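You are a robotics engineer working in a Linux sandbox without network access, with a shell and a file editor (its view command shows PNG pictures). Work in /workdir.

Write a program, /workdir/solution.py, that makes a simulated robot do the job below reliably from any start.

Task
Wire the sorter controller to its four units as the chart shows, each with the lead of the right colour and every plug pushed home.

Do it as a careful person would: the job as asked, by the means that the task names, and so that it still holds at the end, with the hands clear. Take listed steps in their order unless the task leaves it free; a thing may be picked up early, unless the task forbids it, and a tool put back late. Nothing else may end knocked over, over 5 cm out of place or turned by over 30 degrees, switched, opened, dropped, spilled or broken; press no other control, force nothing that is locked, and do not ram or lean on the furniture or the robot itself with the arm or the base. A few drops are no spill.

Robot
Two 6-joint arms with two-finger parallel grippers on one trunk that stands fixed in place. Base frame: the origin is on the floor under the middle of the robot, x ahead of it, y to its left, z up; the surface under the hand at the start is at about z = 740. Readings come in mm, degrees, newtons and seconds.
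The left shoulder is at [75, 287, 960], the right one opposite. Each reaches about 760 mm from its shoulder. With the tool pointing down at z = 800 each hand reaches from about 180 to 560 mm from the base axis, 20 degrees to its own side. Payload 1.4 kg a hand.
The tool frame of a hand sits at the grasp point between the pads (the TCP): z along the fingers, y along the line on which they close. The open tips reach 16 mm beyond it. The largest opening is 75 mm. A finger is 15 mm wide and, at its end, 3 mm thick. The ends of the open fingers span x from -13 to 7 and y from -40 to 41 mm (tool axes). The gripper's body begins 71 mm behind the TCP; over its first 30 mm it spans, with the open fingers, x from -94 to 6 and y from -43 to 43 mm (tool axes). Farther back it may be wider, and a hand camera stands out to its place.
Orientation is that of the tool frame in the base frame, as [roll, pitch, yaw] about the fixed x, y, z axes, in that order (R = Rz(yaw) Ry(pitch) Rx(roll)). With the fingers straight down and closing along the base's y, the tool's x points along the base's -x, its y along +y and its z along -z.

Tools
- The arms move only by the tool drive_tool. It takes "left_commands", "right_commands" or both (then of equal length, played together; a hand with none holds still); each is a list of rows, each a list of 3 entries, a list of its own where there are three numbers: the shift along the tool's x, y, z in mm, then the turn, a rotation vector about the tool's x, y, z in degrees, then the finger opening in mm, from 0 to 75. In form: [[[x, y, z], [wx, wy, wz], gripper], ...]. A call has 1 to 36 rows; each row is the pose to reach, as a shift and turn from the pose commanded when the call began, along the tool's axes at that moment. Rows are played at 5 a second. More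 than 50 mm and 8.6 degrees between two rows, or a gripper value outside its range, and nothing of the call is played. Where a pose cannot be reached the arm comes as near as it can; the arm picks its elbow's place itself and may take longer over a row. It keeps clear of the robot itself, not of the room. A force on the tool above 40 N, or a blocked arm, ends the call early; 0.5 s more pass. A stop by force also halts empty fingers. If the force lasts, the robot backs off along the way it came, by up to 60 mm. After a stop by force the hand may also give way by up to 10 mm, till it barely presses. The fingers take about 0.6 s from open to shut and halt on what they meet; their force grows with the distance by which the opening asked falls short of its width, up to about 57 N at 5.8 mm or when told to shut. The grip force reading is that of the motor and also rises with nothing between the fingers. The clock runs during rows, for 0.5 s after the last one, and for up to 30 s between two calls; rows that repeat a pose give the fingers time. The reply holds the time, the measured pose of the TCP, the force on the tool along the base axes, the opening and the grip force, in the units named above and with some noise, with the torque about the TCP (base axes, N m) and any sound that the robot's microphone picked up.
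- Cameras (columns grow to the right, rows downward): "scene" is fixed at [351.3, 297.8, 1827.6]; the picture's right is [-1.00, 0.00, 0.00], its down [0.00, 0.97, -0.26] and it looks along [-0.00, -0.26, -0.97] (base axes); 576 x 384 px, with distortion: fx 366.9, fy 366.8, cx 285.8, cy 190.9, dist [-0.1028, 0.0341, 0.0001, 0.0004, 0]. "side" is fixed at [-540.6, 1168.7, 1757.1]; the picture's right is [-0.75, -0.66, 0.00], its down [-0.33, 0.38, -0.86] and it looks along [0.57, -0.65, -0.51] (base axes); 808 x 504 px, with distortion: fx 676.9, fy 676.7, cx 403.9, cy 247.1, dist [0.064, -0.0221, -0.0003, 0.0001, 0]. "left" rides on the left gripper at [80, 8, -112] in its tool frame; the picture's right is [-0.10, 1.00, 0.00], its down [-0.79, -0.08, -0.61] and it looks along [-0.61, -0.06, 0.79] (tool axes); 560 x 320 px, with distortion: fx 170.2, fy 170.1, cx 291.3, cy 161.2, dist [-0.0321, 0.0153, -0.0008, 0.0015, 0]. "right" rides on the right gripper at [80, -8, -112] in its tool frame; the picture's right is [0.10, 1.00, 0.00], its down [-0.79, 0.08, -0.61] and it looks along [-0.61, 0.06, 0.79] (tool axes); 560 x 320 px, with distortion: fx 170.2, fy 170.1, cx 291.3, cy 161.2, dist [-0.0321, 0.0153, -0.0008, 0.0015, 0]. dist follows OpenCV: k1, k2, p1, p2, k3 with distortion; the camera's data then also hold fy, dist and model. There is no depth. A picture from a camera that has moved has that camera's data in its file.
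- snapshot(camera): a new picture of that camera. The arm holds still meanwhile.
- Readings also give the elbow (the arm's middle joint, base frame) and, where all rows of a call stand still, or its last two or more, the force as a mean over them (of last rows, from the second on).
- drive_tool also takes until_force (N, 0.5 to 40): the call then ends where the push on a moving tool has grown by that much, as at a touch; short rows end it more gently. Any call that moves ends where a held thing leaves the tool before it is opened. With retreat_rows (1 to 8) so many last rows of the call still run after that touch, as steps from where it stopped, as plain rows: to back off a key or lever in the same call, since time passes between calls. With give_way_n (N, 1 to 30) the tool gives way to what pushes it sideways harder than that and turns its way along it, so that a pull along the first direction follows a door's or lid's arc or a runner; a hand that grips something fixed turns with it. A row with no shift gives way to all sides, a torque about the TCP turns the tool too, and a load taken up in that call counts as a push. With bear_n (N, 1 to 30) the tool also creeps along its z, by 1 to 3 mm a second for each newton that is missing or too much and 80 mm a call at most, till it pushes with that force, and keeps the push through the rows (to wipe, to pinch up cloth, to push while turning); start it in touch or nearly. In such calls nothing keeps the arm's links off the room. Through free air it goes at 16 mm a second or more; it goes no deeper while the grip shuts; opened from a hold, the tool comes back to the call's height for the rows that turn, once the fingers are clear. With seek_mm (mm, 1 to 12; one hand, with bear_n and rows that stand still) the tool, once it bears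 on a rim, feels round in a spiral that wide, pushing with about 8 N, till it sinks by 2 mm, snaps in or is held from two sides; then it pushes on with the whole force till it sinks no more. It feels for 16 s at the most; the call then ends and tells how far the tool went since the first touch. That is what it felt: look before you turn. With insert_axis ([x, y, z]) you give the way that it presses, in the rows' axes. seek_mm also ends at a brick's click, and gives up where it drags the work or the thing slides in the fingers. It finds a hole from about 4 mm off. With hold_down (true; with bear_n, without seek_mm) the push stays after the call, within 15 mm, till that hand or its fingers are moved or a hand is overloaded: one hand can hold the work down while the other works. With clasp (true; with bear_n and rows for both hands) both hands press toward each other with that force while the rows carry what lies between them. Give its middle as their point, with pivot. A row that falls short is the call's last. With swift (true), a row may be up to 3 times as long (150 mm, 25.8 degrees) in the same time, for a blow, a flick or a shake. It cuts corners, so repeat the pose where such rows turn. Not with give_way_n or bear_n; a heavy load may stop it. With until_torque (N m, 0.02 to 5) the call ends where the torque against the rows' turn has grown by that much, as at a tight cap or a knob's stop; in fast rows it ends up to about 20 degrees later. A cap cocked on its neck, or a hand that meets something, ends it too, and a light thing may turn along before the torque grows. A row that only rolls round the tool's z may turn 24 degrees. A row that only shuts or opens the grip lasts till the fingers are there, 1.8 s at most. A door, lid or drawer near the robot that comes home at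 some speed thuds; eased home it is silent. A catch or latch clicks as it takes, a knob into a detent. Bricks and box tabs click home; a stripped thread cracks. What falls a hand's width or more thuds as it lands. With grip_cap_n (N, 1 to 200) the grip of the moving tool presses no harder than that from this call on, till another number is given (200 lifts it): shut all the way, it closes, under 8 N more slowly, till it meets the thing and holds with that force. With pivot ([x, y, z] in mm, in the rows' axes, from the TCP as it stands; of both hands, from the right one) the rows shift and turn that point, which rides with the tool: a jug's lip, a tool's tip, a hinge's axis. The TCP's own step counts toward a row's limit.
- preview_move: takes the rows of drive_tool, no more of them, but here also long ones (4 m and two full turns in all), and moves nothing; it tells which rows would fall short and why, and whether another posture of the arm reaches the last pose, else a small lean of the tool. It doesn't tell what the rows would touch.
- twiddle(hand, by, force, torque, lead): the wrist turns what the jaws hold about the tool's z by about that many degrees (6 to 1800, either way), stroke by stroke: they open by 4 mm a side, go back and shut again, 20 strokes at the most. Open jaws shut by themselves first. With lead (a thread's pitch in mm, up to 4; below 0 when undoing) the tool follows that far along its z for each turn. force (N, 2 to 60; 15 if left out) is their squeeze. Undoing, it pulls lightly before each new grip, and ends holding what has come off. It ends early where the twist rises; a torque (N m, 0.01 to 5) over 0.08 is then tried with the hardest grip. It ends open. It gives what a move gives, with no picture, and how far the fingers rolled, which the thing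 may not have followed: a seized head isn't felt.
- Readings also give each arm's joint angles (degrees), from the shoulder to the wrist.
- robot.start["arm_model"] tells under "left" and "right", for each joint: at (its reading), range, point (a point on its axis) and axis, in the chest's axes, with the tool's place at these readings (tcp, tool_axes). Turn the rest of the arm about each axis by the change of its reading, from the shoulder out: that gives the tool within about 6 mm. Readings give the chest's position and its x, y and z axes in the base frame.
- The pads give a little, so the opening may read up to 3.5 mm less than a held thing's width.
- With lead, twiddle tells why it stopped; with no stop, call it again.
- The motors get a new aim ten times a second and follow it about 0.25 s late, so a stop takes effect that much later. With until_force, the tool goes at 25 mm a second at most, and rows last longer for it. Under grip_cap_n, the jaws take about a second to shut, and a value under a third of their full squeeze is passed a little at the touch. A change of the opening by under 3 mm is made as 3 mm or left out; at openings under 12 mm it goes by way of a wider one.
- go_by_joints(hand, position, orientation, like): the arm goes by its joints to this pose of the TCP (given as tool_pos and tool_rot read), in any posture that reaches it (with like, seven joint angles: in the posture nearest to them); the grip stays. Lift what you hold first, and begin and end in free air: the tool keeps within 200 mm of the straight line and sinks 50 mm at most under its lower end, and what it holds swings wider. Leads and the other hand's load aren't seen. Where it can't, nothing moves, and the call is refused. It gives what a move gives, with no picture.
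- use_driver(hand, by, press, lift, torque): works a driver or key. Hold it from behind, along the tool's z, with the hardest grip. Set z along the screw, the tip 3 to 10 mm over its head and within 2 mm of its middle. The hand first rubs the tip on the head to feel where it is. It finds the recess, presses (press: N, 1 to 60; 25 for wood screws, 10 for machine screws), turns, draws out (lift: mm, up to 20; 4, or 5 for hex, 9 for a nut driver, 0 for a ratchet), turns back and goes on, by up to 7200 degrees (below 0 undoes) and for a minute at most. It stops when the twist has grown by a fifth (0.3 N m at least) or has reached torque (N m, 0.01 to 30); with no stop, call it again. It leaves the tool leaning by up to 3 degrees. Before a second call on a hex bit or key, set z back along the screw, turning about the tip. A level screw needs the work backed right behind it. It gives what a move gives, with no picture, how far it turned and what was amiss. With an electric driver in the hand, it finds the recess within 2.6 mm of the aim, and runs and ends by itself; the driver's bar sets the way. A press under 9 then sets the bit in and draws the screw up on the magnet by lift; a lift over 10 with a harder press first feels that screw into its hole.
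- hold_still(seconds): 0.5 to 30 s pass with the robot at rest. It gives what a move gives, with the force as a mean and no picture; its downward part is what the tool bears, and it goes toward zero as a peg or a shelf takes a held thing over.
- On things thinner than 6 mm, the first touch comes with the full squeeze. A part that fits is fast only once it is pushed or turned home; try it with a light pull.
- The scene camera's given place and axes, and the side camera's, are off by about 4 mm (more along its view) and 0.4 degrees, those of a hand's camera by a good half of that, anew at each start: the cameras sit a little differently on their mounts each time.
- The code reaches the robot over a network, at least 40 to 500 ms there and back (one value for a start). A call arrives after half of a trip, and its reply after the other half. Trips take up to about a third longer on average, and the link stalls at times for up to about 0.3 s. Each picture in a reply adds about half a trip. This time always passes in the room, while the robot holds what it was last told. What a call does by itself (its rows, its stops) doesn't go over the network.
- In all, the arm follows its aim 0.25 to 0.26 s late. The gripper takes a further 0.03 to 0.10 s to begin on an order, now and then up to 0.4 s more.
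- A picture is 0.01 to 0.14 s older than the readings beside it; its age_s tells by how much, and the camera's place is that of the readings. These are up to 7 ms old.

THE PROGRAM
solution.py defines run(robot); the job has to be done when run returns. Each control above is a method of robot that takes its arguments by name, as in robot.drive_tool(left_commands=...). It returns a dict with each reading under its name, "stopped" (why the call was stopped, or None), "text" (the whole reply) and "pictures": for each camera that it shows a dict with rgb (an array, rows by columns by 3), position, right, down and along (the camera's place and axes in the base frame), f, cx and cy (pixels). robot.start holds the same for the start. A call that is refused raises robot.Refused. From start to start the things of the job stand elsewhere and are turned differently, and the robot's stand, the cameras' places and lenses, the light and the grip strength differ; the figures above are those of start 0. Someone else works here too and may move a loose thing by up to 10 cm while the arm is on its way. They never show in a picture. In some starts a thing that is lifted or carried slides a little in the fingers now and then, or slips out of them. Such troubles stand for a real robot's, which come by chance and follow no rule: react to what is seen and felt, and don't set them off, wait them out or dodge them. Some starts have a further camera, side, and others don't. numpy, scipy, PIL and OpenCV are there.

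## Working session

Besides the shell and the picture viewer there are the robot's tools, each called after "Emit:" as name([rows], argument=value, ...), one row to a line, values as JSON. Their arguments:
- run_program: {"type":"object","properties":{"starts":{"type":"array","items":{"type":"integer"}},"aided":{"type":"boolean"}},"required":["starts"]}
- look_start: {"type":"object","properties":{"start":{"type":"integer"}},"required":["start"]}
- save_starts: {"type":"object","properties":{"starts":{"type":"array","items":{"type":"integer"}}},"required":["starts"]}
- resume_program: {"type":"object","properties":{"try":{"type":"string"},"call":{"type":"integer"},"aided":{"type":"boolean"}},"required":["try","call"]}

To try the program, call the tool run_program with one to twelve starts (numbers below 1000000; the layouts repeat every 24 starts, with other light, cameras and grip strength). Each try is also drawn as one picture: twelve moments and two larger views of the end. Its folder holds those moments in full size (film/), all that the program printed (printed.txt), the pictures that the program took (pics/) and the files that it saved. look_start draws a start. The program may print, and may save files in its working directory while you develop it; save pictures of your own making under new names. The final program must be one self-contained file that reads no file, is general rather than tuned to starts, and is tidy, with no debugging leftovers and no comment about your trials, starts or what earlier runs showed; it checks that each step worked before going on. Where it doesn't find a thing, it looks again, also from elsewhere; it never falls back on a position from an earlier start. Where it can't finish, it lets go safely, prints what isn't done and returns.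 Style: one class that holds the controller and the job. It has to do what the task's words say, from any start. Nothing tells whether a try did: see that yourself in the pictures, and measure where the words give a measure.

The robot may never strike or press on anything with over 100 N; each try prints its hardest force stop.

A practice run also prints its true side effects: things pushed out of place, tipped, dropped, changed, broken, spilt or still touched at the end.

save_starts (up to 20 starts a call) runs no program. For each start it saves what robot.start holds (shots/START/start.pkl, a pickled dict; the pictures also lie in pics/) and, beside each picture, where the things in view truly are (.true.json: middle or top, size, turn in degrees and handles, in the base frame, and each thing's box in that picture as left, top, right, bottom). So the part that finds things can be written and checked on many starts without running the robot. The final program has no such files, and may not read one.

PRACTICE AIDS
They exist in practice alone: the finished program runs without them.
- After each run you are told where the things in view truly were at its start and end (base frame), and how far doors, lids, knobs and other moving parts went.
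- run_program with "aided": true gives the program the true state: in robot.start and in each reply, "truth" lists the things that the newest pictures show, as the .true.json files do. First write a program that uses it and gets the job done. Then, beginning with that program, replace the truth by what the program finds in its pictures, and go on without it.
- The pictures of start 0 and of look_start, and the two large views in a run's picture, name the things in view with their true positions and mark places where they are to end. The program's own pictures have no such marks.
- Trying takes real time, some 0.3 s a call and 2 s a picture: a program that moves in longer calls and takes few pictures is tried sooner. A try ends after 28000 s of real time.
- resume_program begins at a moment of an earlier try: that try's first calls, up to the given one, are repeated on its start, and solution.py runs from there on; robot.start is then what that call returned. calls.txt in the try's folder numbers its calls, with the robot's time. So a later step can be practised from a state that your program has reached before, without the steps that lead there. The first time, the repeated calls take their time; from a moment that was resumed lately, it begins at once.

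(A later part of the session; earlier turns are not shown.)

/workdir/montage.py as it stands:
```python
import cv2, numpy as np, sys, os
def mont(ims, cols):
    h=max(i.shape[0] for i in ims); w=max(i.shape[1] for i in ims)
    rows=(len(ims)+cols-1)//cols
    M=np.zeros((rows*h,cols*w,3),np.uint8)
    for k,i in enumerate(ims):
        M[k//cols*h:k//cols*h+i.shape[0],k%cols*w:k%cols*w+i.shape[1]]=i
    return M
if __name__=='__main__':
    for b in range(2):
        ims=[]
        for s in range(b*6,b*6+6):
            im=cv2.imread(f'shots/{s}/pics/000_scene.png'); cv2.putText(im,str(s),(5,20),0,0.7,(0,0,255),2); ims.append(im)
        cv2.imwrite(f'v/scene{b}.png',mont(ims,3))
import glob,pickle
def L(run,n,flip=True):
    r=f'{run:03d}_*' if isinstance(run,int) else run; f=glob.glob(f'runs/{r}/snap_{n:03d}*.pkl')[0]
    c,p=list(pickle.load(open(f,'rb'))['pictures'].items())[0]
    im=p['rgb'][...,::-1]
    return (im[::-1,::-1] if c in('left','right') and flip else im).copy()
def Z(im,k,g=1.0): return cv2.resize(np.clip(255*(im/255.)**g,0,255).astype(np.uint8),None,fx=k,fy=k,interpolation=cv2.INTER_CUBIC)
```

```bash
cd /workdir && md5sum solution.py v/final_027.py && wc -l solution.py && ls runs | tail -15 && cat src/80_job.py
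```

```text
19d7ceb7352cb85e87af2b0557a13cc6  solution.py
19d7ceb7352cb85e87af2b0557a13cc6  v/final_027.py
1678 solution.py
066_start169
066_start170
066_start171
067_start172
067_start173
067_start174
067_start175
067_start176
067_start177
067_start178
067_start179
067_start180
067_start181
067_start182
067_start183
    # ------------------------------------------------------------------ handling plugs

    def holds_plug(self, hand):
        return 11.0 < self.reading[hand + "_width"] < 17.5

    def let_go(self, hand, opening=28.0):
        """Opens the fingers and draws the hand back and up."""
        self.set_fingers(hand, opening, grip_cap_n=200)
        x = self.tip(hand)[0]
        self.move(hand, self.pose((-4 if x > -120 else 4, 0, 22)) @ self.tool(hand), *self.way_up(hand), step=16)

    def hover(self, hand, pose, opening):
        """Takes the empty hand to a pose in free air; one that was parked gets its bearings there."""
        was_parked = self.arms[hand].parked
        self.travel(hand, pose, opening)
        if was_parked:
            self.look(hand)

    def pick(self, plug, grasp):
        """Takes a plug from the bench; gives its pose in the tool frame, or None."""
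        hand, views = grasp.hand, []
        self.hover(hand, self.grasp_path(plug.pose, grasp)[0], grasp.opening)
        for station, step in ((1, 24), (2, 8)):
            self.move(hand, self.grasp_path(plug.pose, grasp)[station], step=step)
            views.append(self.look(hand))
            fits = (self.follow_plug(views[-1], plug) or station == 2) and self.fit_fingers(plug, grasp)
            if not fits or self.ease(hand, self.grasp_pose(plug.pose, grasp)) < -20:
                return None
            self.arms[hand].opening = grasp.opening
        if not self.grip_alone(plug, grasp, views):
            self.let_go(hand, grasp.opening)
            return None
        view = self.look(hand)
        grip = np.linalg.inv(self.tool(hand)) @ plug.pose
        squared = self.pose(self.apply(grip, (-19, 0, 0)) * (1, 0, 1)) @ np.diag([-1.0, 1, -1, 1])
        pitch = np.degrees(np.arctan2(-grip[2, 0], -grip[0, 0]))
        return self.measure_grip(view, squared @ self.pose(pitch=pitch) @ self.pose((19, 0, 0)), ())

    def grip_alone(self, plug, grasp, views):
        """Shuts the fingers on a plug, in one way after another until they hold it squarely and with nothing else."""
        def width():
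            return self.reading[hand + "_width"]

        hand = grasp.hand
        miss = self.come_down(plug.pose, grasp)
        if miss[2] < 5:
            self.close_on(plug.pose, grasp, miss)
        if self.EDGE_GRIP[0][0] < width() < self.EDGE_GRIP[0][1]:
            self.grip_on_edge(plug, grasp, views)
        if width() > self.BARE_GRIP:  # a lead is under the fingers or between them
            self.set_fingers(hand, grasp.opening)
            self.sweep(plug, grasp)
            self.close_on(plug.pose, grasp, self.come_down(plug.pose, grasp))
        if width() > self.BARE_GRIP:  # it lies alongside; the fingers can shut above it
            self.set_fingers(hand, grasp.opening)
            grasp.lift = 6
            self.close_on(plug.pose, grasp, self.come_down(plug.pose, grasp))
        return self.holds_plug(hand) and width() < self.BARE_GRIP

    def grip_on_edge(self, plug, grasp, views):
        """Shuts rolled fingers on a plug that its lead holds on an edge; the pictures tell which way it is rolled."""
        hand, yaw = grasp.hand, self.angles(plug.pose)[0]
        roll = np.interp(self.reading[hand + "_width"], *self.EDGE_GRIP)
        middle = self.on_plane(views[0], self.pixels(views[0], self.apply(plug.pose, [(-14, 0, 0)])), 10.0)[0][0]
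        poses = [self.pose(middle, yaw, 0, way * roll) @ self.pose((14, 0, 0)) for way in (-1, 1)]
        pose = max(poses, key=lambda pose: sum(self.refine(view, pose)[1] for view in views))
        rolled = self.new_grasp(hand=hand, tilt=grasp.tilt, opening=24, roll=np.clip(self.angles(pose)[2], -20, 20))
        tool = self.grasp_pose(pose, rolled)
        room = min(self.clearance(tool, rolled.opening) - 2, self.elbow_room(tool, rolled.opening, plug))
        log(self.robot.n, "   edge", round(self.angles(pose)[2]), "%.1f %.1f" % (room, self.ease(hand, tool)), *["%.2f" % self.refine(view, p)[1] for p in poses for view in views])  # dbg
        if room > 1 and self.ease(hand, tool) > -5:
            self.set_fingers(hand, rolled.opening)
            self.close_on(pose, rolled, self.come_down(pose, rolled))
            if self.reading[hand + "_width"] < self.BARE_GRIP:
                plug.pose = pose

    def come_down(self, pose, grasp):
        """Goes the last of the way to the grip on a plug; gives by how much the fingertips miss it."""
        self.move(grasp.hand, self.grasp_pose(pose, grasp), step=4.5)
        self.look(grasp.hand)
        miss = self.apply(np.linalg.inv(pose), self.tip(grasp.hand)) - self.GRIP
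        log(self.robot.n, "   miss", f1(miss), self.reading[grasp.hand + "_wrist_force"])  # dbg
        return miss - (grasp.ahead, grasp.aside, grasp.lift)

    def sweep(self, plug, grasp):
        """Shoves a lead that lies across a plug back from the grip, if there is room for that."""
        path = [self.grasp_pose(plug.pose, grasp, back, up) for back, up in self.SWEEP]
        room = min(min(self.clearance(pose, grasp.opening), self.elbow_room(pose, grasp.opening, plug))
                   for pose in path)
        log(self.robot.n, "   sweep %.1f" % room)  # dbg
        if room > 1.5:
            self.move(grasp.hand, *path, step=6)
            grasp.crossed = False

    def close_on(self, pose, grasp, miss):
        """Makes up for a miss and shuts the fingers on a plug, unless they are too high for it."""
        def touches():
            return self.reading[hand + "_wrist_force"][2] > 6

        hand = grasp.hand
        for _ in range(2):
            if abs(miss[0]) > 3.5 or abs(miss[1]) > 4 or (miss[2] > 2.5 and not touches()):
                miss = self.come_down(pose, grasp)
        if touches():
            self.move(hand, self.tool(hand))
        if miss[2] < (3 if grasp.lift else 6.5):
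            self.set_fingers(hand, 0.0, grip_cap_n=200)
            log(self.robot.n, "   shut", self.reading[hand + "_width"], self.reading[hand + "_grasp_force"])  # dbg

    def measure_grip(self, view, grip, slips=((0, 2.5), (0, -2.5), (-12, 0), (-6, 0), (6, 0), (12, -1), (18, -2))):
        """Where the held plug sits in the tool frame; it may have slipped from its grip by a pitch and a rise."""
        def fitted(start, spread):
            found = self.fit(view, self.plug_edges, np.linalg.inv(view.on_tool) @ start, np.diag(spread) ** 2,
                             (2.5, 2, 1.5), np.ones_like(view.free))
            return view.on_tool @ found.pose, found.agree

        def merit(fit):
            slip = np.linalg.inv(grip) @ fit[0]
            odds = 0.03 * abs(self.angles(slip)[1]) + 0.05 * abs(slip[2, 3]) + 0.5 * max(0, slip[2, 3] - 2)
            return np.log(self.cross_edges(view, fit[0]) + 0.025).sum() + fit[1] - odds

        fits = [fitted(grip @ self.pose((0, y, 0)), (0.01, 0.01, 0.01, 0.3, 1.2, 0.5)) for y in (0, -2.2, 2.2)]
        best = max(fits, key=lambda fit: fit[1] + 0.05 * (fit is fits[0]))
        grip = grip @ self.pose((0, (np.linalg.inv(grip) @ best[0])[1, 3], 0))
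        fits = [fitted(grip, (0.01, 0.035, 0.01, 1.0, 0.7, 1.2))]
        fits += [fitted(grip @ self.pose((0, 0, rise), 0, pitch), (0.01, 0.06, 0.01, 0.7, 0.7, 1.2))
                 for pitch, rise in slips]
        found, agree = max(fits, key=lambda fit: merit(fit) + 0.25 * (fit is fits[0]))
        D = np.linalg.inv(grip) @ found; log(self.robot.n, "   grip", f1(D[:3, 3]), f1(self.angles(D)), "%.2f" % agree, "tip", f1(self.apply(np.linalg.inv(found), self.FINGERTIP)), "row %.2f" % view.match.agree); self.robot.note("grip", view.pose @ np.linalg.inv(view.on_tool) @ found)  # dbg
        return found if agree > 0.5 else grip

    def cross_edges(self, view, grip):
        """The contrast at the three edges of a held plug that tell its pitch."""
        contrasts = []
        for x, z, across in ((-0.4, 6.6, (1, 3, 5)), (-27.6, 6.6, (4, 5, 6)), (-27.6, -6.6, (4, 5, 6))):
            edge = self.grid([x], np.sort(np.outer((-1, 1), across), None), [z])
            pixels = self.project(view, self.apply(np.linalg.inv(view.on_tool) @ grip, edge))
            normal = 0.8 * self.unit(pixels[-1] - pixels[0])[::-1] * (-1, 1)
            sides = [self.sample(view.tone, pixels + way * normal, cv2.INTER_CUBIC) for way in (1, -1)]
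            contrasts.append(np.linalg.norm(np.mean(sides[0] - sides[1], axis=0)))
        return np.array(contrasts)

    def draw_out(self, hand, grip):
        """The pose, nose down and as far back as can be, in which a held plug is out from under a lead."""
        pose = self.tool(hand) @ grip
        nose, (yaw, pitch, _) = self.apply(pose, (13, 0, 2)), self.angles(pose)
        for back in (45, 35, 25, 15, 0):
            pose = self.pose(nose, yaw) @ self.pose((-back, 0, 0), 0, min(pitch, -16)) @ self.pose((-13, 0, 0))
            tool = pose @ np.linalg.inv(grip)
            if self.ease(hand, tool) > -5 and self.clearance(tool, 15) > 4:
                return [pose]
        return []

    def carry(self, hand, grip, place, crossed=False):
        """Takes the held plug over the others to a pose; tells whether it got there."""
        for _ in range(3):
            stations = [self.tool(hand) @ grip] + (self.draw_out(hand, grip) if crossed else [])
            x, y, z = stations[-1][:3, 3]
            back = min(x - 12, -55) if x > -100 else x + 6
            height = self.CARRY_HEIGHT if abs(y - place[1, 3]) > 15 else max(place[2, 3], 30) + 5
            stations.append(self.pose((back - x, 0, max(0, 30 - z))) @ stations[-1])
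            stations.append(self.pose((0, 0, height - stations[-1][2, 3])) @ stations[-1])
            stations.append(self.pose((min(0, -65 - place[0, 3]), 0, height - place[2, 3])) @ place)
            went_on = self.move(hand, *[station @ np.linalg.inv(grip) for station in (*stations[1:], place)], step=18)
            if went_on or not self.holds_plug(hand) or self.tip(hand)[2] > 20:
                break
        return self.holds_plug(hand) and np.linalg.norm((self.tool(hand) @ grip - place)[:3, 3]) < 60

    def put_down(self, hand, grip, plug, socket, crossed=False):
        """Lays the held plug on a clear place, to be taken afresh."""
        tilt = np.degrees(np.arctan2(grip[2, 0], -grip[2, 2]))
        low_tilt = np.clip(tilt, 20, 42)
        spot = self.free_spot(plug, socket, hand, low_tilt) @ self.pose(pitch=low_tilt - tilt)
        lowest = np.vstack([self.grid(*zip(*self.body_solid())), self.apply(np.linalg.inv(grip), self.FINGERTIP)])
        spot[2, 3] += 1 - self.apply(spot, lowest)[:, 2].min()
        log(self.robot.n, "put down", f1(spot[:3, 3]), round(tilt))  # dbg
        if self.carry(hand, grip, self.pose((0, 0, 14)) @ spot, crossed):
            self.look(hand)
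            self.move(hand, spot @ np.linalg.inv(grip), step=6)
        self.release(hand, grip, plug)

    def release(self, hand, grip, plug):
        """Lets go, and expects the plug on the bench below the hand."""
        plug.pose = self.pose((*(self.tool(hand) @ grip)[:2, 3], 7))
        self.let_go(hand, 30.0)

    def plan_pinch(self, plug, socket):
        """A way to pinch a plug's lead: the hand, its pose and opening and the length up to the plug; or None."""
        view, course, options = plug.view, self.trace(plug), []
        shown = np.convolve(course[:, 3], np.ones(5) / 5, "same")
        ways = self.grid((0, -20, 20, -35, 35, -50, 50), (25, 5, 40), (0, -12, 12, -24, 24), (28, 21, 16))
        penalties = np.abs(ways - (0, 25, 0, 28)) @ (1, 1, 5, 2)
        patch = self.grid(np.arange(-12, 13, 3.0), np.arange(-20, 21, 2.0), [0])
        for number, (x, y, heading, _) in enumerate(course):
            around = self.apply(self.pose((x, y, 3), heading), patch)
            crowd = self.sample(view.others[plug.colour], self.pixels(view, around)).mean()
            cost = 4 * number + 1500 * crowd + 100 * (1 - shown[number])
            if number > 2 and shown[number] > 0.35 and crowd < 0.06 + 0.04 * self.rescues[socket] and x > -205:
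                options += [(cost + penalty, number, *way) for penalty, way in zip(penalties, ways)]
        for _, number, skew, tilt, roll, opening in sorted(options):
            x, y, heading, _ = course[number]
            pose = self.hand_pose((x, y, 0), heading + skew, tilt, roll)
            rooms = (self.clearance(self.pose((0, 0, up)) @ pose, opening) for up in (0, 30, 60))
            if all(room > 3.5 for room in rooms) and self.elbow_room(pose, opening, None) > 3:
                hand, ease = self.best_hand(pose)
                if ease > 0:
                    log(self.robot.n, "haul", hand, number, f1(course[number]), skew, tilt, roll, opening)  # dbg
                    return SimpleNamespace(hand=hand, pose=pose, yaw=heading, opening=opening, length=46 + 6 * number)
        log(self.robot.n, "no haul", f1(shown))  # dbg
        return None

    def aim_pinch(self, pinch, plug):
        """Moves a pinch along the first line of sight until it meets the lead in a second picture."""
        view, seen = self.look(pinch.hand), self.apply(pinch.pose, self.FINGERTIP) + (0, 0, 2.5)
        sight = plug.view.pose[:3, 3] - seen
        shifts = np.outer(np.arange(-8, 40, 0.5), sight / sight[2])
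        shown = self.sample(view.colours[plug.colour], self.pixels(view, seen + shifts))
        shown = np.convolve(shown, np.bartlett(13) / 6, "same")
        x, y, z = shifts[np.argmax(shown - 0.008 * np.abs(shifts[:, 2]))]
        pose = self.pose((x, y, max(0, z - 8))) @ pinch.pose
        log(self.robot.n, "   aim", f1((x, y, z)), "%.2f %.1f" % (shown.max(), self.clearance(pose, pinch.opening)))  # dbg
        if self.clearance(pose, pinch.opening) > 1 and self.ease(pinch.hand, pose) > -5:
            pinch.pose = pose

    def haul(self, plug, socket):
        """Draws a plug that the fingers cannot get at to a clear place by its lead."""
        pinch = self.plan_pinch(plug, socket)
        if pinch is None:
            return False
        hand, spot = pinch.hand, self.pose((-20, 0, 0)) @ self.free_spot(plug, socket, pinch.hand, 25)
        self.hover(hand, self.pose((0, 0, self.FREE_HEIGHT)) @ pinch.pose, pinch.opening)
        self.move(hand, self.pose((0, 0, 45)) @ pinch.pose, step=16)
        self.aim_pinch(pinch, plug)
        for up, step in ((18, 10), (0, 4)):
            self.move(hand, self.pose((0, 0, up)) @ pinch.pose, step=step)
            self.look(hand)
        for depth in (3, 5, 8):
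            self.arms[hand].opening = 13.0
            self.move(hand, self.pose((0, 0, -depth)) @ pinch.pose, step=2)
            self.set_fingers(hand, 0.0, grip_cap_n=20)
< truncated lines 260-275 >
...     """Whether the shut fingers hold a single lead, and no lead of another colour runs out of them."""
        view, tool = self.look(hand), self.tool(hand)
        x, y, z = self.tip(hand)
        ahead = self.pose((x, y, max(z, 0) + 2.5), np.degrees(np.arctan2(-tool[0, 1], tool[1, 1])))
        pixels = self.pixels(view, self.apply(ahead, self.grid((5, 8, 11), np.arange(-3, 3.1, 1.0), [0])))
        shares = {other: self.sample(view.colours[other], pixels).mean() for other in self.CHART}
        log(self.robot.n, "   pinched", {c: round(float(v), 2) for c, v in shares.items()})  # dbg
        return 0.8 < self.reading[hand + "_width"] < 4.8 and max(shares.values()) <= max(shares[colour], 0.15)

    # ------------------------------------------------------------------ plugging in

    def pin_place(self, hand, pin, socket):
        """Where the pin's end is, from the middle of the socket's mouth."""
        return (np.linalg.inv(self.socket_pose(socket)) @ self.tool(hand) @ pin)[:3, 3]

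    def press_pin(self, hand, pin, socket, places, pushes):
        poses = [self.socket_pose(socket, *place) @ np.linalg.inv(pin) for place in places]
        return self.press(hand, poses, pushes, pin[:3, 3])

    def feel_for_socket(self, hand, pin, socket, height, side):
        """Rubs the pin to and fro over the box's face toward a height; tells whether the socket caught it."""
        x, _, z = self.pin_place(hand, pin, socket)
        sweep = side * np.r_[8 * np.sin(np.arange(1, 18) * np.pi / 4), 11, 13, 13]
        heights = np.interp(np.arange(len(sweep)), (1, 14), (z, height))
        self.press_pin(hand, pin, socket, np.c_[np.full(len(sweep), x), sweep, heights], np.full(len(sweep), 2.5))
        log(self.robot.n, "   feel", height, f1((x, _, z)), f1(self.pin_place(hand, pin, socket)))  # dbg
        return abs(self.pin_place(hand, pin, socket)[1]) < 3.8

    def push(self, hand, pin, socket, force):
        """One straight push, or pull, that rises to a force and falls off again; tells whether nothing stopped it."""
        shares = np.array([0.15, 0.45, 0.75, 1, 1, 0.65, 0.3, 0.1])
        ahead = np.outer(np.minimum(1.4 * np.arange(len(shares)), 4), (np.sign(force), 0, 0))
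        went_on = self.press_pin(hand, pin, socket, self.pin_place(hand, pin, socket) + ahead, shares * force)
        log(self.robot.n, "   push", force, 0, f1(self.pin_place(hand, pin, socket)), self.heard)  # dbg
        return went_on

    def push_home(self, hand, pin, socket, forces=(22, 27), entered=False):
        """Pushes a plug in, harder each time, until it snaps; tells whether it has entered its socket."""
        start = self.pin_place(hand, pin, socket)[0]
        self.heard.discard("snap")
        for force in forces:
            if not self.push(hand, pin, socket, force):
                self.push(hand, pin, socket, 16)
            if "snap" in self.heard:
                self.latched.add(socket)
                return True
            if not entered and self.pin_place(hand, pin, socket)[0] < start + 1.8:
                return False
        return True

    def leave_seated(self, hand, pin, socket):
        """Takes the push off a plug, lets go and looks how it sits."""
        self.press(hand, [self.tool(hand)] * 2, (0, 0), pin[:3, 3])
        self.let_go(hand)
        self.seated[socket] = 0.0 if socket in self.latched else self.seated.get(socket, 3.0)
        self.inspect(self.SOCKETS[socket] + (40 if hand == "left" else -40))

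    def insert(self, hand, grip, socket):
        """Brings the held plug into its socket; gives its pin's pose in the tool frame, or None."""
        for _ in range(2):
            if self.arms[hand].adrift:
                self.resync(hand)
            grip[:] = self.measure_grip(self.look(hand), grip)
            pin = grip @ self.pose((self.PIN[self.colour_of(socket)], 0, 0))
            if not self.suits(hand, grip, socket):
                return None
            self.move(hand, self.socket_pose(socket, -7) @ np.linalg.inv(pin), step=7)
            trim = (self.pin_place(hand, pin, socket) - (-7, 0, 0)) * 0.6
            log(self.robot.n, "   trim", f1(trim))  # dbg
            if np.abs(trim).max() > 8:  # a lead holds the hand back
                self.draw_back(hand, grip, socket)
                return None
            self.look(hand)
            self.move(hand, self.socket_pose(socket, *(-trim + (1, 0, 0))) @ np.linalg.inv(pin), step=2.5)
            for number, height in enumerate((0, 2.5, -2.5, 5, -5)):
                caught = self.feel_for_socket(hand, pin, socket, height, (-1) ** number)
                if caught and self.push_home(hand, pin, socket):
                    return pin
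                if not self.holds_plug(hand) or self.arms[hand].adrift:
                    break
            self.draw_back(hand, grip, socket)
        return None

    def draw_back(self, hand, grip, socket):
        """Draws the held plug straight back from its socket."""
        places = (self.socket_pose(socket, self.STAND_OFF[0]), self.socket_pose(socket, *self.STAND_OFF))
        self.move(hand, *[place @ np.linalg.inv(grip) for place in places], step=7)

    def take_seated(self, socket, tilt, onward=()):
        """Grips the plug in a socket; gives the hand and the plug's pose in the tool frame, or None for that."""
        pose = self.socket_pose(socket, -max(0.0, self.seated[socket]))
        grasp = self.new_grasp(hand=self.best_hand(self.seat_pose(socket), *onward)[0], tilt=tilt)
        self.hover(grasp.hand, self.grasp_pose(pose, grasp, 25, 80), grasp.opening)
        self.move(grasp.hand, self.grasp_pose(pose, grasp, 8, 20), step=16)
        self.look(grasp.hand)
        self.close_on(pose, grasp, self.come_down(pose, grasp))
        if self.holds_plug(grasp.hand):
            return grasp.hand, np.linalg.inv(self.tool(grasp.hand)) @ pose
        self.let_go(grasp.hand, grasp.opening)
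        return grasp.hand, None

    def push_again(self, socket):
        """Pushes home a plug that stands out of its socket; a fresh, flatter grip frees it and pushes harder."""
        log(self.robot.n, "== push again", socket, self.reading["t"])  # dbg
        hand, grip = self.take_seated(socket, self.TILT + 10)
        if grip is None:
            self.inspect(self.SOCKETS[socket])
            return
        pin = grip @ self.pose((self.PIN[self.colour_of(socket)], 0, 0))
        self.push_home(hand, pin, socket, (22,) if self.is_home(socket) else (22, 27, 31), entered=True)
        self.leave_seated(hand, pin, socket)

    def unplug(self, socket, onward=()):
        """Takes a plug out again and lays it aside, by way of the given poses of the tool."""
        log(self.robot.n, "== unplug", socket, self.reading["t"])  # dbg
        hand, grip = self.take_seated(socket, self.TILT, onward)
        if grip is not None:
            pin = grip @ self.pose((self.PIN[self.colour_of(socket)], 0, 0))
            for force in (14, 21, 28):
                if not self.push(hand, pin, socket, -force) or self.pin_place(hand, pin, socket)[0] < -4:
                    break
            self.draw_back(hand, grip, socket)
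            plug = SimpleNamespace(colour=self.colour_of(socket), pose=self.tool(hand) @ grip)
            if self.holds_plug(hand) and plug.pose[0, 3] < -20:
                if onward and not self.move(hand, *onward, step=16):
                    self.move(hand, onward[-1], step=16)
                self.put_down(hand, grip, plug, socket, crossed=not onward)
            else:
                self.let_go(hand)
        self.heard.discard("pop")
        self.latched.discard(socket)
        self.inspect(self.SOCKETS[socket])

    # ------------------------------------------------------------------ the job

    def lay_afresh(self, socket):
        """Frees a lost, tangled or twisted plug: lifts the other end until the lead hangs free, and lays it out."""
        end, outer = self.other_end(socket), self.CHART[self.colour_of(socket)][1]
        if end not in self.seated or self.layings[outer] >= self.MOST_LAYINGS:
            return False
        self.layings[outer] += 1
        self.failures[socket] = 0
        shift = self.SOCKETS[outer] - self.SOCKETS[end]
        self.unplug(end, [self.hand_pose((x, self.SOCKETS[end] + share * shift, z), 0, tilt)
                          for x, share, z, tilt in self.HOIST])
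        return True

    def rescue(self, socket, plug):
        """Gets at a plug that cannot be taken, by its lead or by unplugging another one; tells whether it helped."""
        if self.distance(plug.pose[None, :3, 3], self.row_solids()) < -4:  # it may hang in its socket
            self.inspect(self.SOCKETS[socket])
            if socket in self.seated:
                return True
        self.misses[socket] = 0
        self.rescues[socket] += 1
        twisted = self.twists.pop(socket, 0) > 1
        if (twisted or self.rescues[socket] % 5 == 0) and self.lay_afresh(socket):
            return True
        above = min(self.seated, key=lambda other: self.lane_gap(other, plug.pose), default=None)
        if self.rescues[socket] % 2 == 0 and above and self.lane_gap(above, plug.pose) < 45:
            self.waits_for[above] = socket
            self.unplug(above)
            return above not in self.seated and self.rescues[socket] < 5
        return self.haul(plug, socket) and self.rescues[socket] < 3

    def handle(self, socket, plug, plug_in):
        """One try at bringing a plug into its socket, or out of the way; tells whether the job got further."""
        log(self.robot.n, "== connect" if plug_in else "== shift", socket, self.reading["t"])  # dbg
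        grasp = self.plan_grasp(plug, socket)
        self.tried_at[socket].append(plug.pose[:2, 3].copy())
        if grasp is None or self.misses[socket] + grasp.crossed >= 3:
            return self.rescue(socket, plug)
        log(self.robot.n, "pick", vars(grasp), "%.2f" % self.crossed(plug))  # dbg
        hand, grip = grasp.hand, self.pick(plug, grasp)
        if grip is None:
            return False
        self.twists[socket] += self.on_its_side(hand, socket)
        if grasp.lift or grasp.ahead or not (plug_in and self.suits(hand, grip, socket)):
            self.put_down(hand, grip, plug, socket, grasp.crossed)
            return not plug_in or grasp.tilt < 30 or grasp.ahead > 0
        arrived = self.carry(hand, grip, self.socket_pose(socket, *self.STAND_OFF), grasp.crossed)
        pin = self.insert(hand, grip, socket) if arrived else None
        if pin is not None:
            self.loose[plug.colour] = [other for other in self.loose[plug.colour] if other is not plug]
            self.leave_seated(hand, pin, socket)
        elif self.holds_plug(hand):
            self.misses[socket] += 1
            plug.pose = self.socket_pose(socket)
            self.put_down(hand, grip, plug, socket, crossed=True)
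        else:
            self.release(hand, grip, plug)
        return socket in self.seated

    def fill_next(self):
        """Looks at the plug that is next, and handles the one that is next after that look."""
        planned = self.next_step()[0]
        socket, plug_in, plug = planned, True, self.locate(planned)
        if plug is not None:
            socket, plug_in = self.next_step()
            plug = plug if socket == planned else self.locate(socket)
        self.shifts[socket] += not plug_in
        if plug is None:
            self.failures[socket] += 3
            self.inspect(self.SOCKETS[socket])
            if self.failures[socket] > 5 and socket not in self.seated:
                self.lay_afresh(socket)
        elif not self.handle(socket, plug, plug_in):
            self.failures[socket] += 1
            self.misses[socket] += 1

    def inspect_row(self):
        self.inspect(*sorted((260, 210, 20, -20, -210, -260), reverse=self.arms["right"].parked))
        self.heard.discard("pop")

    def is_home(self, socket):
        return socket in self.latched and self.seated.get(socket, np.inf) <= self.HOME

    def undone(self):
        return [socket for socket in self.SOCKETS if not self.is_home(socket)]

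    def reseat(self, socket):
        """Pushes once more on a plug that is not home; takes it out if the pushes get it no further."""
        gaps = self.pushed_from[socket]
        gaps.append(self.seated[socket])
        self.pushes[socket] += 1
        if socket not in self.latched and len(gaps) > 2 and gaps[-2] - gaps[-1] < 0.8:
            gaps.clear()
            self.unplug(socket)
        else:
            self.push_again(socket)

    def find_bench(self):
        """Finds the row of boxes and looks along it at the leads; tells whether it was found."""
        for camera in [camera for camera in ("scene", "side", "scene") if camera in self.robot.start["pictures"]]:
            row, score = self.find_row(camera)
            log(self.robot.n, "row", camera, f1(row[:3, 3]), "%.2f" % score)  # dbg
            if score > 0.8:
                self.row = row
                views = [self.view_from(self.view_pose(-90, y), self.HANDS[y < 0]) for y in (370, 100, -100, -370)]
                if any(view.placed for view in views):
                    return True
            for hand in self.HANDS:
                self.park(hand)
        return False

    def fill_sockets(self):
        """Works until a look along the whole row shows every plug home, or nothing is left to try."""
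        inspected = False
        for _ in range(self.MOST_STEPS):
            proud = [socket for socket in self.seated
                     if not self.is_home(socket) and self.pushes[socket] < self.MOST_PUSHES]
            if "pop" in self.heard or not (proud or self.open_sockets() or inspected):
                self.inspect_row()
                inspected = True
                continue
            if proud:
                self.reseat(proud[0])
            elif self.open_sockets():
                self.fill_next()
            else:
                return
            inspected = False

    def firm_up(self):
        """Pushes once more on every plug, since the pictures cannot rule out a gap of a millimetre."""
        for socket in sorted(self.seated, key=self.SOCKETS.get, reverse=self.arms["right"].parked):
            if socket in self.seated:
                self.push_again(socket)

    def wire(self):
        try:
            if self.find_bench():
                self.fill_sockets()
                if not self.undone():
                    self.firm_up()
                    self.fill_sockets()
            for hand in self.HANDS:
                self.park(hand)
        except self.robot.Refused as refusal:
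            print("A move was refused:", refusal)
            for hand in self.HANDS:
                self.let_go(hand)
        undone = self.undone()
        print("Not plugged home: " + ", ".join(undone) if undone else "All eight plugs are home.")
        log("END", self.reading["t"], undone, self.failures, self.shifts)  # dbg
```

```bash
cd /workdir && ls runs/067_start176 | head -20 && cat runs/067_start176/printed.txt | tail -30 && wc -l runs/067_start176/calls.txt && sed -n '380,620p' runs/067_start176/calls.txt | cut -c1-170
```

```text
calls.txt
film
film.png
pics
printed.txt
solution.py
All eight plugs are home.
606 runs/067_start176/calls.txt
380 620.7 s drive_tool
381 620.8 s snapshot
382 623.1 s drive_tool
383 623.2 s snapshot
384 625.1 s drive_tool
385 628.4 s drive_tool
386 629.4 s drive_tool
387 630.9 s drive_tool
388 633.1 s drive_tool
389 634.7 s drive_tool
390 634.9 s snapshot
391 637.3 s drive_tool
392 639.2 s drive_tool
393 639.3 s snapshot
394 641.8 s drive_tool
395 641.9 s snapshot
396 643.7 s drive_tool
397 647.1 s drive_tool
398 648.1 s drive_tool
399 649.6 s drive_tool
400 651.6 s drive_tool
401 653.3 s drive_tool
402 653.5 s snapshot
403 655.3 s drive_tool
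404 655.5 s snapshot
405 657.2 s drive_tool
406 657.3 s snapshot
407 659.6 s drive_tool
408 659.8 s snapshot
409 661.6 s drive_tool
410 661.8 s snapshot
411 665.5 s drive_tool
412 668.2 s drive_tool
413 668.4 s snapshot
414 670.1 s drive_tool
415 670.3 s snapshot
416 674.8 s drive_tool
417 677.9 s drive_tool
418 678.0 s snapshot
419 680.8 s drive_tool
420 682.7 s drive_tool
421 682.8 s snapshot
422 684.8 s drive_tool
423 684.9 s snapshot
424 687.1 s drive_tool
425 687.3 s snapshot
426 689.1 s drive_tool
427 691.1 s drive_tool
428 691.2 s snapshot
429 695.3 s drive_tool
430 696.7 s drive_tool
431 699.0 s drive_tool
432 700.5 s drive_tool
433 700.6 s snapshot
434 703.8 s drive_tool
435 705.3 s drive_tool
436 705.4 s snapshot
437 707.7 s drive_tool
438 708.0 s snapshot
439 711.7 s drive_tool
440 711.9 s snapshot
441 713.7 s drive_tool
442 713.8 s snapshot
443 719.1 s drive_tool
444 719.2 s snapshot
445 721.3 s drive_tool
446 721.4 s snapshot
447 723.5 s drive_tool
448 728.1 s drive_tool
449 732.8 s drive_tool
450 737.5 s drive_tool
451 740.6 s drive_tool
452 745.2 s drive_tool
453 749.9 s drive_tool
454 752.9 s drive_tool
455 756.2 s drive_tool
456 757.2 s drive_tool
457 758.5 s drive_tool
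458 760.8 s drive_tool
459 762.4 s drive_tool
460 762.5 s snapshot
461 765.7 s drive_tool
462 765.9 s snapshot
463 767.9 s drive_tool
464 768.1 s snapshot
465 770.0 s drive_tool
466 770.1 s snapshot
467 773.1 s drive_tool
468 774.9 s drive_tool
469 775.0 s snapshot
470 777.5 s drive_tool
471 777.6 s snapshot
472 779.5 s drive_tool
473 781.8 s drive_tool
474 785.0 s drive_tool
475 786.4 s drive_tool
476 790.1 s drive_tool
477 790.2 s snapshot
478 792.1 s drive_tool
479 793.6 s drive_tool
480 796.0 s drive_tool
481 797.5 s drive_tool
482 797.6 s snapshot
483 800.6 s drive_tool
484 800.8 s snapshot
485 804.1 s drive_tool
486 805.5 s drive_tool
487 805.7 s snapshot
488 807.7 s drive_tool
489 807.9 s snapshot
490 810.7 s drive_tool
491 810.8 s snapshot
492 812.6 s drive_tool
493 812.7 s snapshot
494 816.9 s drive_tool
495 817.0 s snapshot
496 819.3 s drive_tool
497 819.4 s snapshot
498 821.8 s drive_tool
499 826.4 s drive_tool
500 829.7 s drive_tool
501 833.1 s drive_tool
502 834.1 s drive_tool
503 835.6 s drive_tool
504 837.7 s drive_tool
505 839.1 s drive_tool
506 839.3 s snapshot
507 841.8 s drive_tool
508 841.9 s snapshot
509 844.4 s drive_tool
510 845.9 s drive_tool
511 846.0 s snapshot
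512 848.4 s drive_tool
513 848.5 s snapshot
514 851.2 s drive_tool
515 851.4 s snapshot
516 853.7 s drive_tool
517 853.9 s snapshot
518 857.3 s drive_tool
519 857.4 s snapshot
520 859.7 s drive_tool
521 859.8 s snapshot
522 862.2 s drive_tool
523 866.9 s drive_tool
524 870.1 s drive_tool
525 873.6 s drive_tool
526 874.7 s drive_tool
527 876.2 s drive_tool
528 878.2 s drive_tool
529 879.6 s drive_tool
530 879.8 s snapshot
531 882.0 s drive_tool
532 883.7 s drive_tool
533 883.8 s snapshot
534 886.2 s drive_tool
535 886.3 s snapshot
536 888.3 s drive_tool
537 890.5 s drive_tool
538 892.4 s drive_tool
539 896.9 s drive_tool
540 897.0 s snapshot
541 899.0 s drive_tool
542 900.4 s drive_tool
543 902.9 s drive_tool
544 904.3 s drive_tool
545 904.5 s snapshot
546 907.5 s drive_tool
547 907.6 s snapshot
548 911.8 s drive_tool
549 913.2 s drive_tool
550 913.3 s snapshot
551 917.0 s drive_tool
552 917.1 s snapshot
553 919.6 s drive_tool
554 919.7 s snapshot
555 921.4 s drive_tool
556 921.6 s snapshot
557 923.0 s drive_tool
558 924.5 s drive_tool
559 924.6 s snapshot
560 931.5 s drive_tool
561 931.6 s snapshot
562 933.5 s drive_tool
563 935.0 s drive_tool
564 937.4 s drive_tool
565 939.0 s drive_tool
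566 939.3 s snapshot
567 941.4 s drive_tool
568 941.5 s snapshot
569 945.3 s drive_tool
570 946.8 s drive_tool
571 946.9 s snapshot
572 949.2 s drive_tool
573 949.4 s snapshot
574 952.0 s drive_tool
575 952.1 s snapshot
576 954.1 s drive_tool
577 954.2 s snapshot
578 961.0 s drive_tool
579 961.1 s snapshot
580 963.4 s drive_tool
581 963.6 s snapshot
582 965.7 s drive_tool
583 970.3 s drive_tool
584 973.5 s drive_tool
585 978.2 s drive_tool
586 981.5 s drive_tool
587 985.0 s drive_tool
588 986.0 s drive_tool
589 987.6 s drive_tool
590 989.6 s drive_tool
591 991.1 s drive_tool
592 991.2 s snapshot
593 994.0 s drive_tool
594 994.1 s snapshot
595 995.9 s drive_tool
596 996.1 s snapshot
597 998.7 s drive_tool
598 998.9 s snapshot
599 1000.9 s drive_tool
600 1001.1 s snapshot
601 1005.1 s drive_tool
602 1007.7 s drive_tool
603 1007.9 s snapshot
604 1009.8 s drive_tool
605 1010.0 s snapshot
606 1013.1 s drive_tool
```

```bash
cd /workdir && grep -n "def inspect" -A48 src/*.py | cut -d- -f2- | cut -c1-170 | head -150; grep -n "HOME\b\|MOST_" src/00_head.py
```

```text
src/70_find.py:89:    def inspect(self, *places):
90-        """Looks down on the sockets round these places along the row and notes how far their plugs stand out."""
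91-        views, seats = [], defaultdict(list)
92-        for y in places:
93-            pose = self.hand_pose((-50, y, self.FREE_HEIGHT), 0, 22)
94-            hand = self.best_hand(pose)[0]
95-            self.travel(hand, pose, 75.0)
96-            view = self.look(hand)
97-            if view.placed:
98-                views.append(view)
99-                for socket in [socket for socket, place in self.SOCKETS.items() if abs(place - y) < 100]:
100-                    seats[socket].append(self.measure_seat(view, socket))
101-                    if socket in self.seated or seats[socket][-1][1] > 0.45: log(self.robot.n, "   seat", socket, "%.1f %.2f %.2f row %.2f" % (*seats[socket][-1], vie
102-        for socket in seats:
103-            self.note_seat(socket, *np.transpose(seats[socket]))
104-        for view in views:
105-            self.note_loose(view)
106-
107-    def note_seat(self, socket, gaps, agrees, shares):
108-        """Brings the state of a socket up to date from one or more measures of it."""
109-        trusted = agrees > (0.55 if socket in self.seated else 0.68)
110-        if shares.max() < 0.3 and agrees.max() < (0.68 if shares.max() < -0.5 else 0.42):
111-            self.seated.pop(socket, None)
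112-        elif trusted.any():
113-            self.seated[socket] = gaps[trusted].mean()
114-        if self.seated.get(socket, np.inf) > (self.HOME if "pop" in self.heard else 5.5):
115-            self.latched.discard(socket)
116-
117-    def measure_seat(self, view, socket):
118-        """How far a socket's plug stands out, how well its edges agree, and from -1 to 1 whether its colour shows."""
119-        prior = np.diag([0.005, 0.015, 0.03, 2, 0.5, 0.3]) ** 2
120-        guesses = [np.linalg.inv(view.pose) @ self.socket_pose(socket, -gap) for gap in (0, 3, 6, 9)]
121-        fits = [self.fit(view, self.plug_edges, guess, prior, (2, 1.5)) for guess in guesses]
122-        found = max(fits, key=lambda fit: fit.agree + 0.03 * (fit is fits[0]))
123-        top = self.project(view, self.apply(found.pose, self.grid((-22, -14, -6), (-4, 0, 4), [7])))
124-        signs = self.evidence(view, self.colour_of(socket), (0, 0))[..., 0]
125-        return -(view.pose @ found.pose)[0, 3], found.agree, self.sample(signs, top).mean()
126-
127-    def trace(self, plug):
128-        """The course of a plug's lead in the picture that showed it: x, y, heading and how well it shows."""
129-        view, step = plug.view, 6.0
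130-        signs = np.where((view.unblocked > 0) & (view.boxes == 0), view.colours[plug.colour], 0.25)
131-        signs = cv2.GaussianBlur(np.float32(signs), (0, 0), 0.7)
132-        starts = self.grid(np.arange(-6, 7, 2.0), np.radians(np.arange(-20, 21, 10.0)))
133-        places = self.apply(plug.pose, [(-40, aside, 0) for aside in starts[:, 0]])[:, :2]
134-        paths = np.c_[places, np.radians(self.angles(plug.pose)[0]) + starts[:, 1], np.zeros(len(starts))][:, None]
135-        scores, bends = np.zeros(len(paths)), np.radians([-18, -9, -3, 3, 9, 18])
136-        for number in range(26):
137-            paths, scores = np.repeat(paths, len(bends), 0), (scores[:, None] - 2 * bends ** 2).ravel()
-
src/80_job.py:466:    def inspect_row(self):
467-        self.inspect(*sorted((260, 210, 20, -20, -210, -260), reverse=self.arms["right"].parked))
468-        self.heard.discard("pop")
469-
470-    def is_home(self, socket):
471-        return socket in self.latched and self.seated.get(socket, np.inf) <= self.HOME
472-
473-    def undone(self):
474-        return [socket for socket in self.SOCKETS if not self.is_home(socket)]
475-
476-    def reseat(self, socket):
477-        """Pushes once more on a plug that is not home; takes it out if the pushes get it no further."""
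478-        gaps = self.pushed_from[socket]
479-        gaps.append(self.seated[socket])
480-        self.pushes[socket] += 1
481-        if socket not in self.latched and len(gaps) > 2 and gaps[-2] - gaps[-1] < 0.8:
482-            gaps.clear()
483-            self.unplug(socket)
484-        else:
485-            self.push_again(socket)
486-
487-    def find_bench(self):
488-        """Finds the row of boxes and looks along it at the leads; tells whether it was found."""
489-        for camera in [camera for camera in ("scene", "side", "scene") if camera in self.robot.start["pictures"]]:
490-            row, score = self.find_row(camera)
491-            log(self.robot.n, "row", camera, f1(row[:3, 3]), "%.2f" % score)  # dbg
492-            if score > 0.8:
493-                self.row = row
494-                views = [self.view_from(self.view_pose(-90, y), self.HANDS[y < 0]) for y in (370, 100, -100, -370)]
495-                if any(view.placed for view in views):
496-                    return True
497-            for hand in self.HANDS:
498-                self.park(hand)
499-        return False
500-
501-    def fill_sockets(self):
502-        """Works until a look along the whole row shows every plug home, or nothing is left to try."""
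503-        inspected = False
504-        for _ in range(self.MOST_STEPS):
505-            proud = [socket for socket in self.seated
506-                     if not self.is_home(socket) and self.pushes[socket] < self.MOST_PUSHES]
507-            if "pop" in self.heard or not (proud or self.open_sockets() or inspected):
508-                self.inspect_row()
509-                inspected = True
510-                continue
511-            if proud:
512-                self.reseat(proud[0])
513-            elif self.open_sockets():
514-                self.fill_next()
68:    HOME = 1.2  # a plug that stands out farther than this is not home
69:    MOST_FAILURES = 10
70:    MOST_PUSHES = 8
71:    MOST_LAYINGS = 3
72:    MOST_STEPS = 32
77:    MOST_GIVE = 43.0  # if the hand is bent farther from its command, the arm counts as blocked
```

```bash
cd /workdir && cat showp.py | head -40; ls runs/067_start176/pics | grep png | tr '\n' ' '; sed -n '250,380p' runs/067_start176/calls.txt | awk '{printf "%s:%s%s ", $1, $2, substr($4,1,1)}'
```

```text
"""showp.py RUNDIR lo hi [step] : crops of the pictures in a run's pics folder"""
import sys,glob,cv2,numpy as np,os
from montage import mont
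d=glob.glob('/workdir/runs/'+sys.argv[1]+'*')[0]
fs=sorted(glob.glob(d+'/pics/*.png'))
sel=[f for f in fs if int(sys.argv[2])<=int(os.path.basename(f).split('_')[0])<=int(sys.argv[3])][::int(sys.argv[4]) if len(sys.argv)>4 else 1]
ims=[]
for f in sel:
    im=cv2.imread(f)[::-1,::-1][70:240,170:390]
    im=cv2.resize(np.uint8(255*(im/255.)**.8),None,fx=1.7,fy=1.7,interpolation=cv2.INTER_CUBIC); cv2.putText(im,os.path.basename(f)[:5],(3,16),0,.6,(255,0,255),2); ims.append(im)
print(len(ims))
cv2.imwrite('/workdir/v/a.png',mont(ims,5))
000_left.png 000_right.png 000_scene.png 000_side.png 001_scene.png 005_left.png 007_left.png 011_right.png 014_right.png 018_left.png 021_left.png 024_left.png 026_left.png 029_left.png 032_left.png 038_left.png 041_left.png 044_left.png 047_left.png 049_left.png 051_left.png 054_left.png 056_left.png 066_left.png 069_left.png 072_left.png 075_left.png 077_left.png 079_left.png 082_left.png 084_left.png 087_left.png 098_left.png 101_left.png 104_left.png 106_left.png 109_left.png 113_left.png 116_left.png 118_left.png 120_left.png 122_left.png 125_left.png 136_left.png 139_right.png 143_right.png 145_right.png 147_right.png 149_right.png 152_right.png 154_right.png 166_left.png 169_left.png 171_left.png 179_left.png 181_left.png 185_left.png 187_left.png 189_left.png 191_left.png 193_left.png 196_left.png 207_left.png 209_left.png 213_left.png 215_left.png 217_left.png 219_left.png 221_left.png 223_left.png 234_left.png 237_right.png 239_right.png 241_right.png 244_right.png 246_right.png 249_right.png 251_right.png 253_right.png 255_right.png 264_right.png 266_right.png 268_right.png 270_right.png 273_right.png 276_right.png 278_right.png 280_right.png 282_right.png 284_right.png 294_right.png 296_right.png 298_right.png 301_left.png 303_left.png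 305_left.png 308_left.png 311_left.png 313_left.png 315_left.png 317_left.png 327_left.png 329_left.png 331_left.png 333_left.png 335_left.png 338_right.png 340_right.png 344_right.png 346_right.png 353_right.png 356_right.png 358_right.png 366_right.png 369_right.png 371_right.png 378_right.png 382_left.png 384_left.png 386_left.png 393_left.png 396_left.png 398_left.png 400_left.png 402_left.png 412_left.png 415_left.png 417_left.png 424_left.png 428_left.png 430_left.png 437_left.png 440_left.png 442_left.png 449_left.png 452_left.png 454_left.png 456_left.png 458_left.png 461_right.png 463_right.png 466_left.png 469_left.png 471_left.png 473_left.png 477_left.png 482_left.png 485_left.png 487_left.png 489_left.png 491_left.png 493_left.png 495_left.png 510_left.png 512_left.png 515_left.png 517_left.png 520_left.png 522_left.png 528_left.png 533_left.png 535_left.png 538_left.png 540_left.png 543_left.png 545_left.png 547_left.png 549_left.png 558_left.png 560_left.png 563_left.png 565_left.png 567_left.png 570_left.png 572_left.png 574_left.png 583_left.png 586_left.png 588_left.png 593_left.png 599_left.png 601_left.png 604_left.png 606_left.png 608_left.png 610_left.png 613_left.png 615_left.png 620_left.png 622_left.png 626_left.png 628_left.png 630_left.png 632_left.png 634_left.png 636_left.png 647_left.png 649_left.png 651_left.png 654_left.png 656_left.png 659_right.png 661_right.png 250:430.2d 251:431.6d 252:433.7d 253:435.3d 254:435.5s 255:437.2d 256:437.3s 257:439.1d 258:439.2s 259:442.4d 260:445.6d 261:445.8s 262:447.4d 263:447.5s 264:449.9d 265:450.1s 266:451.8d 267:451.9s 268:454.6d 269:456.3d 270:456.4s 271:458.7d 272:458.9s 273:460.4d 274:460.5s 275:462.0d 276:462.1s 277:464.0d 278:467.1d 279:470.5d 280:473.9d 281:475.0d 282:476.4d 283:478.5d 284:480.1d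 285:480.3s 286:483.0d 287:483.1s 288:484.8d 289:485.0s 290:487.6d 291:487.7s 292:489.5d 293:489.6s 294:493.5d 295:496.2d 296:496.3s 297:498.1d 298:498.3s 299:500.6d 300:502.3d 301:502.4s 302:504.6d 303:504.8s 304:506.6d 305:509.9d 306:511.0d 307:512.2d 308:514.2d 309:516.0d 310:516.1s 311:518.3d 312:520.1d 313:520.3s 314:522.5d 315:522.7s 316:524.5d 317:527.8d 318:528.9d 319:530.1d 320:532.2d 321:533.8d 322:534.0s 323:536.1d 324:538.0d 325:538.1s 326:540.3d 327:540.5s 328:542.4d 329:545.5d 330:546.6d 331:548.1d 332:550.1d 333:552.0d 334:552.1s 335:555.7d 336:559.2d 337:559.3s 338:561.6d 339:561.8s 340:564.1d 341:564.3s 342:566.1d 343:569.2d 344:570.3d 345:571.7d 346:573.8d 347:575.4d 348:575.6s 349:577.8d 350:579.5d 351:579.6s 352:581.9d 353:582.0s 354:583.8d 355:583.9s 356:585.4d 357:585.5s 358:587.7d 359:589.2d 360:591.4d 361:592.5d 362:593.9d 363:595.7d 364:596.6g 365:598.2d 366:598.4s 367:600.8d 368:602.5d 369:602.6s 370:605.0d 371:605.1s 372:607.0d 373:610.3d 374:611.3d 375:612.8d 376:614.8d 377:616.5d 378:616.6s 379:619.0d 380:620.7d 
```

```bash
cd /workdir && python3 showp.py 067_start176 380 495 && cp v/a.png v/a1.png && python3 showp.py 067_start176 510 661 && cp v/a.png v/a2.png
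```

```text
36
50
```

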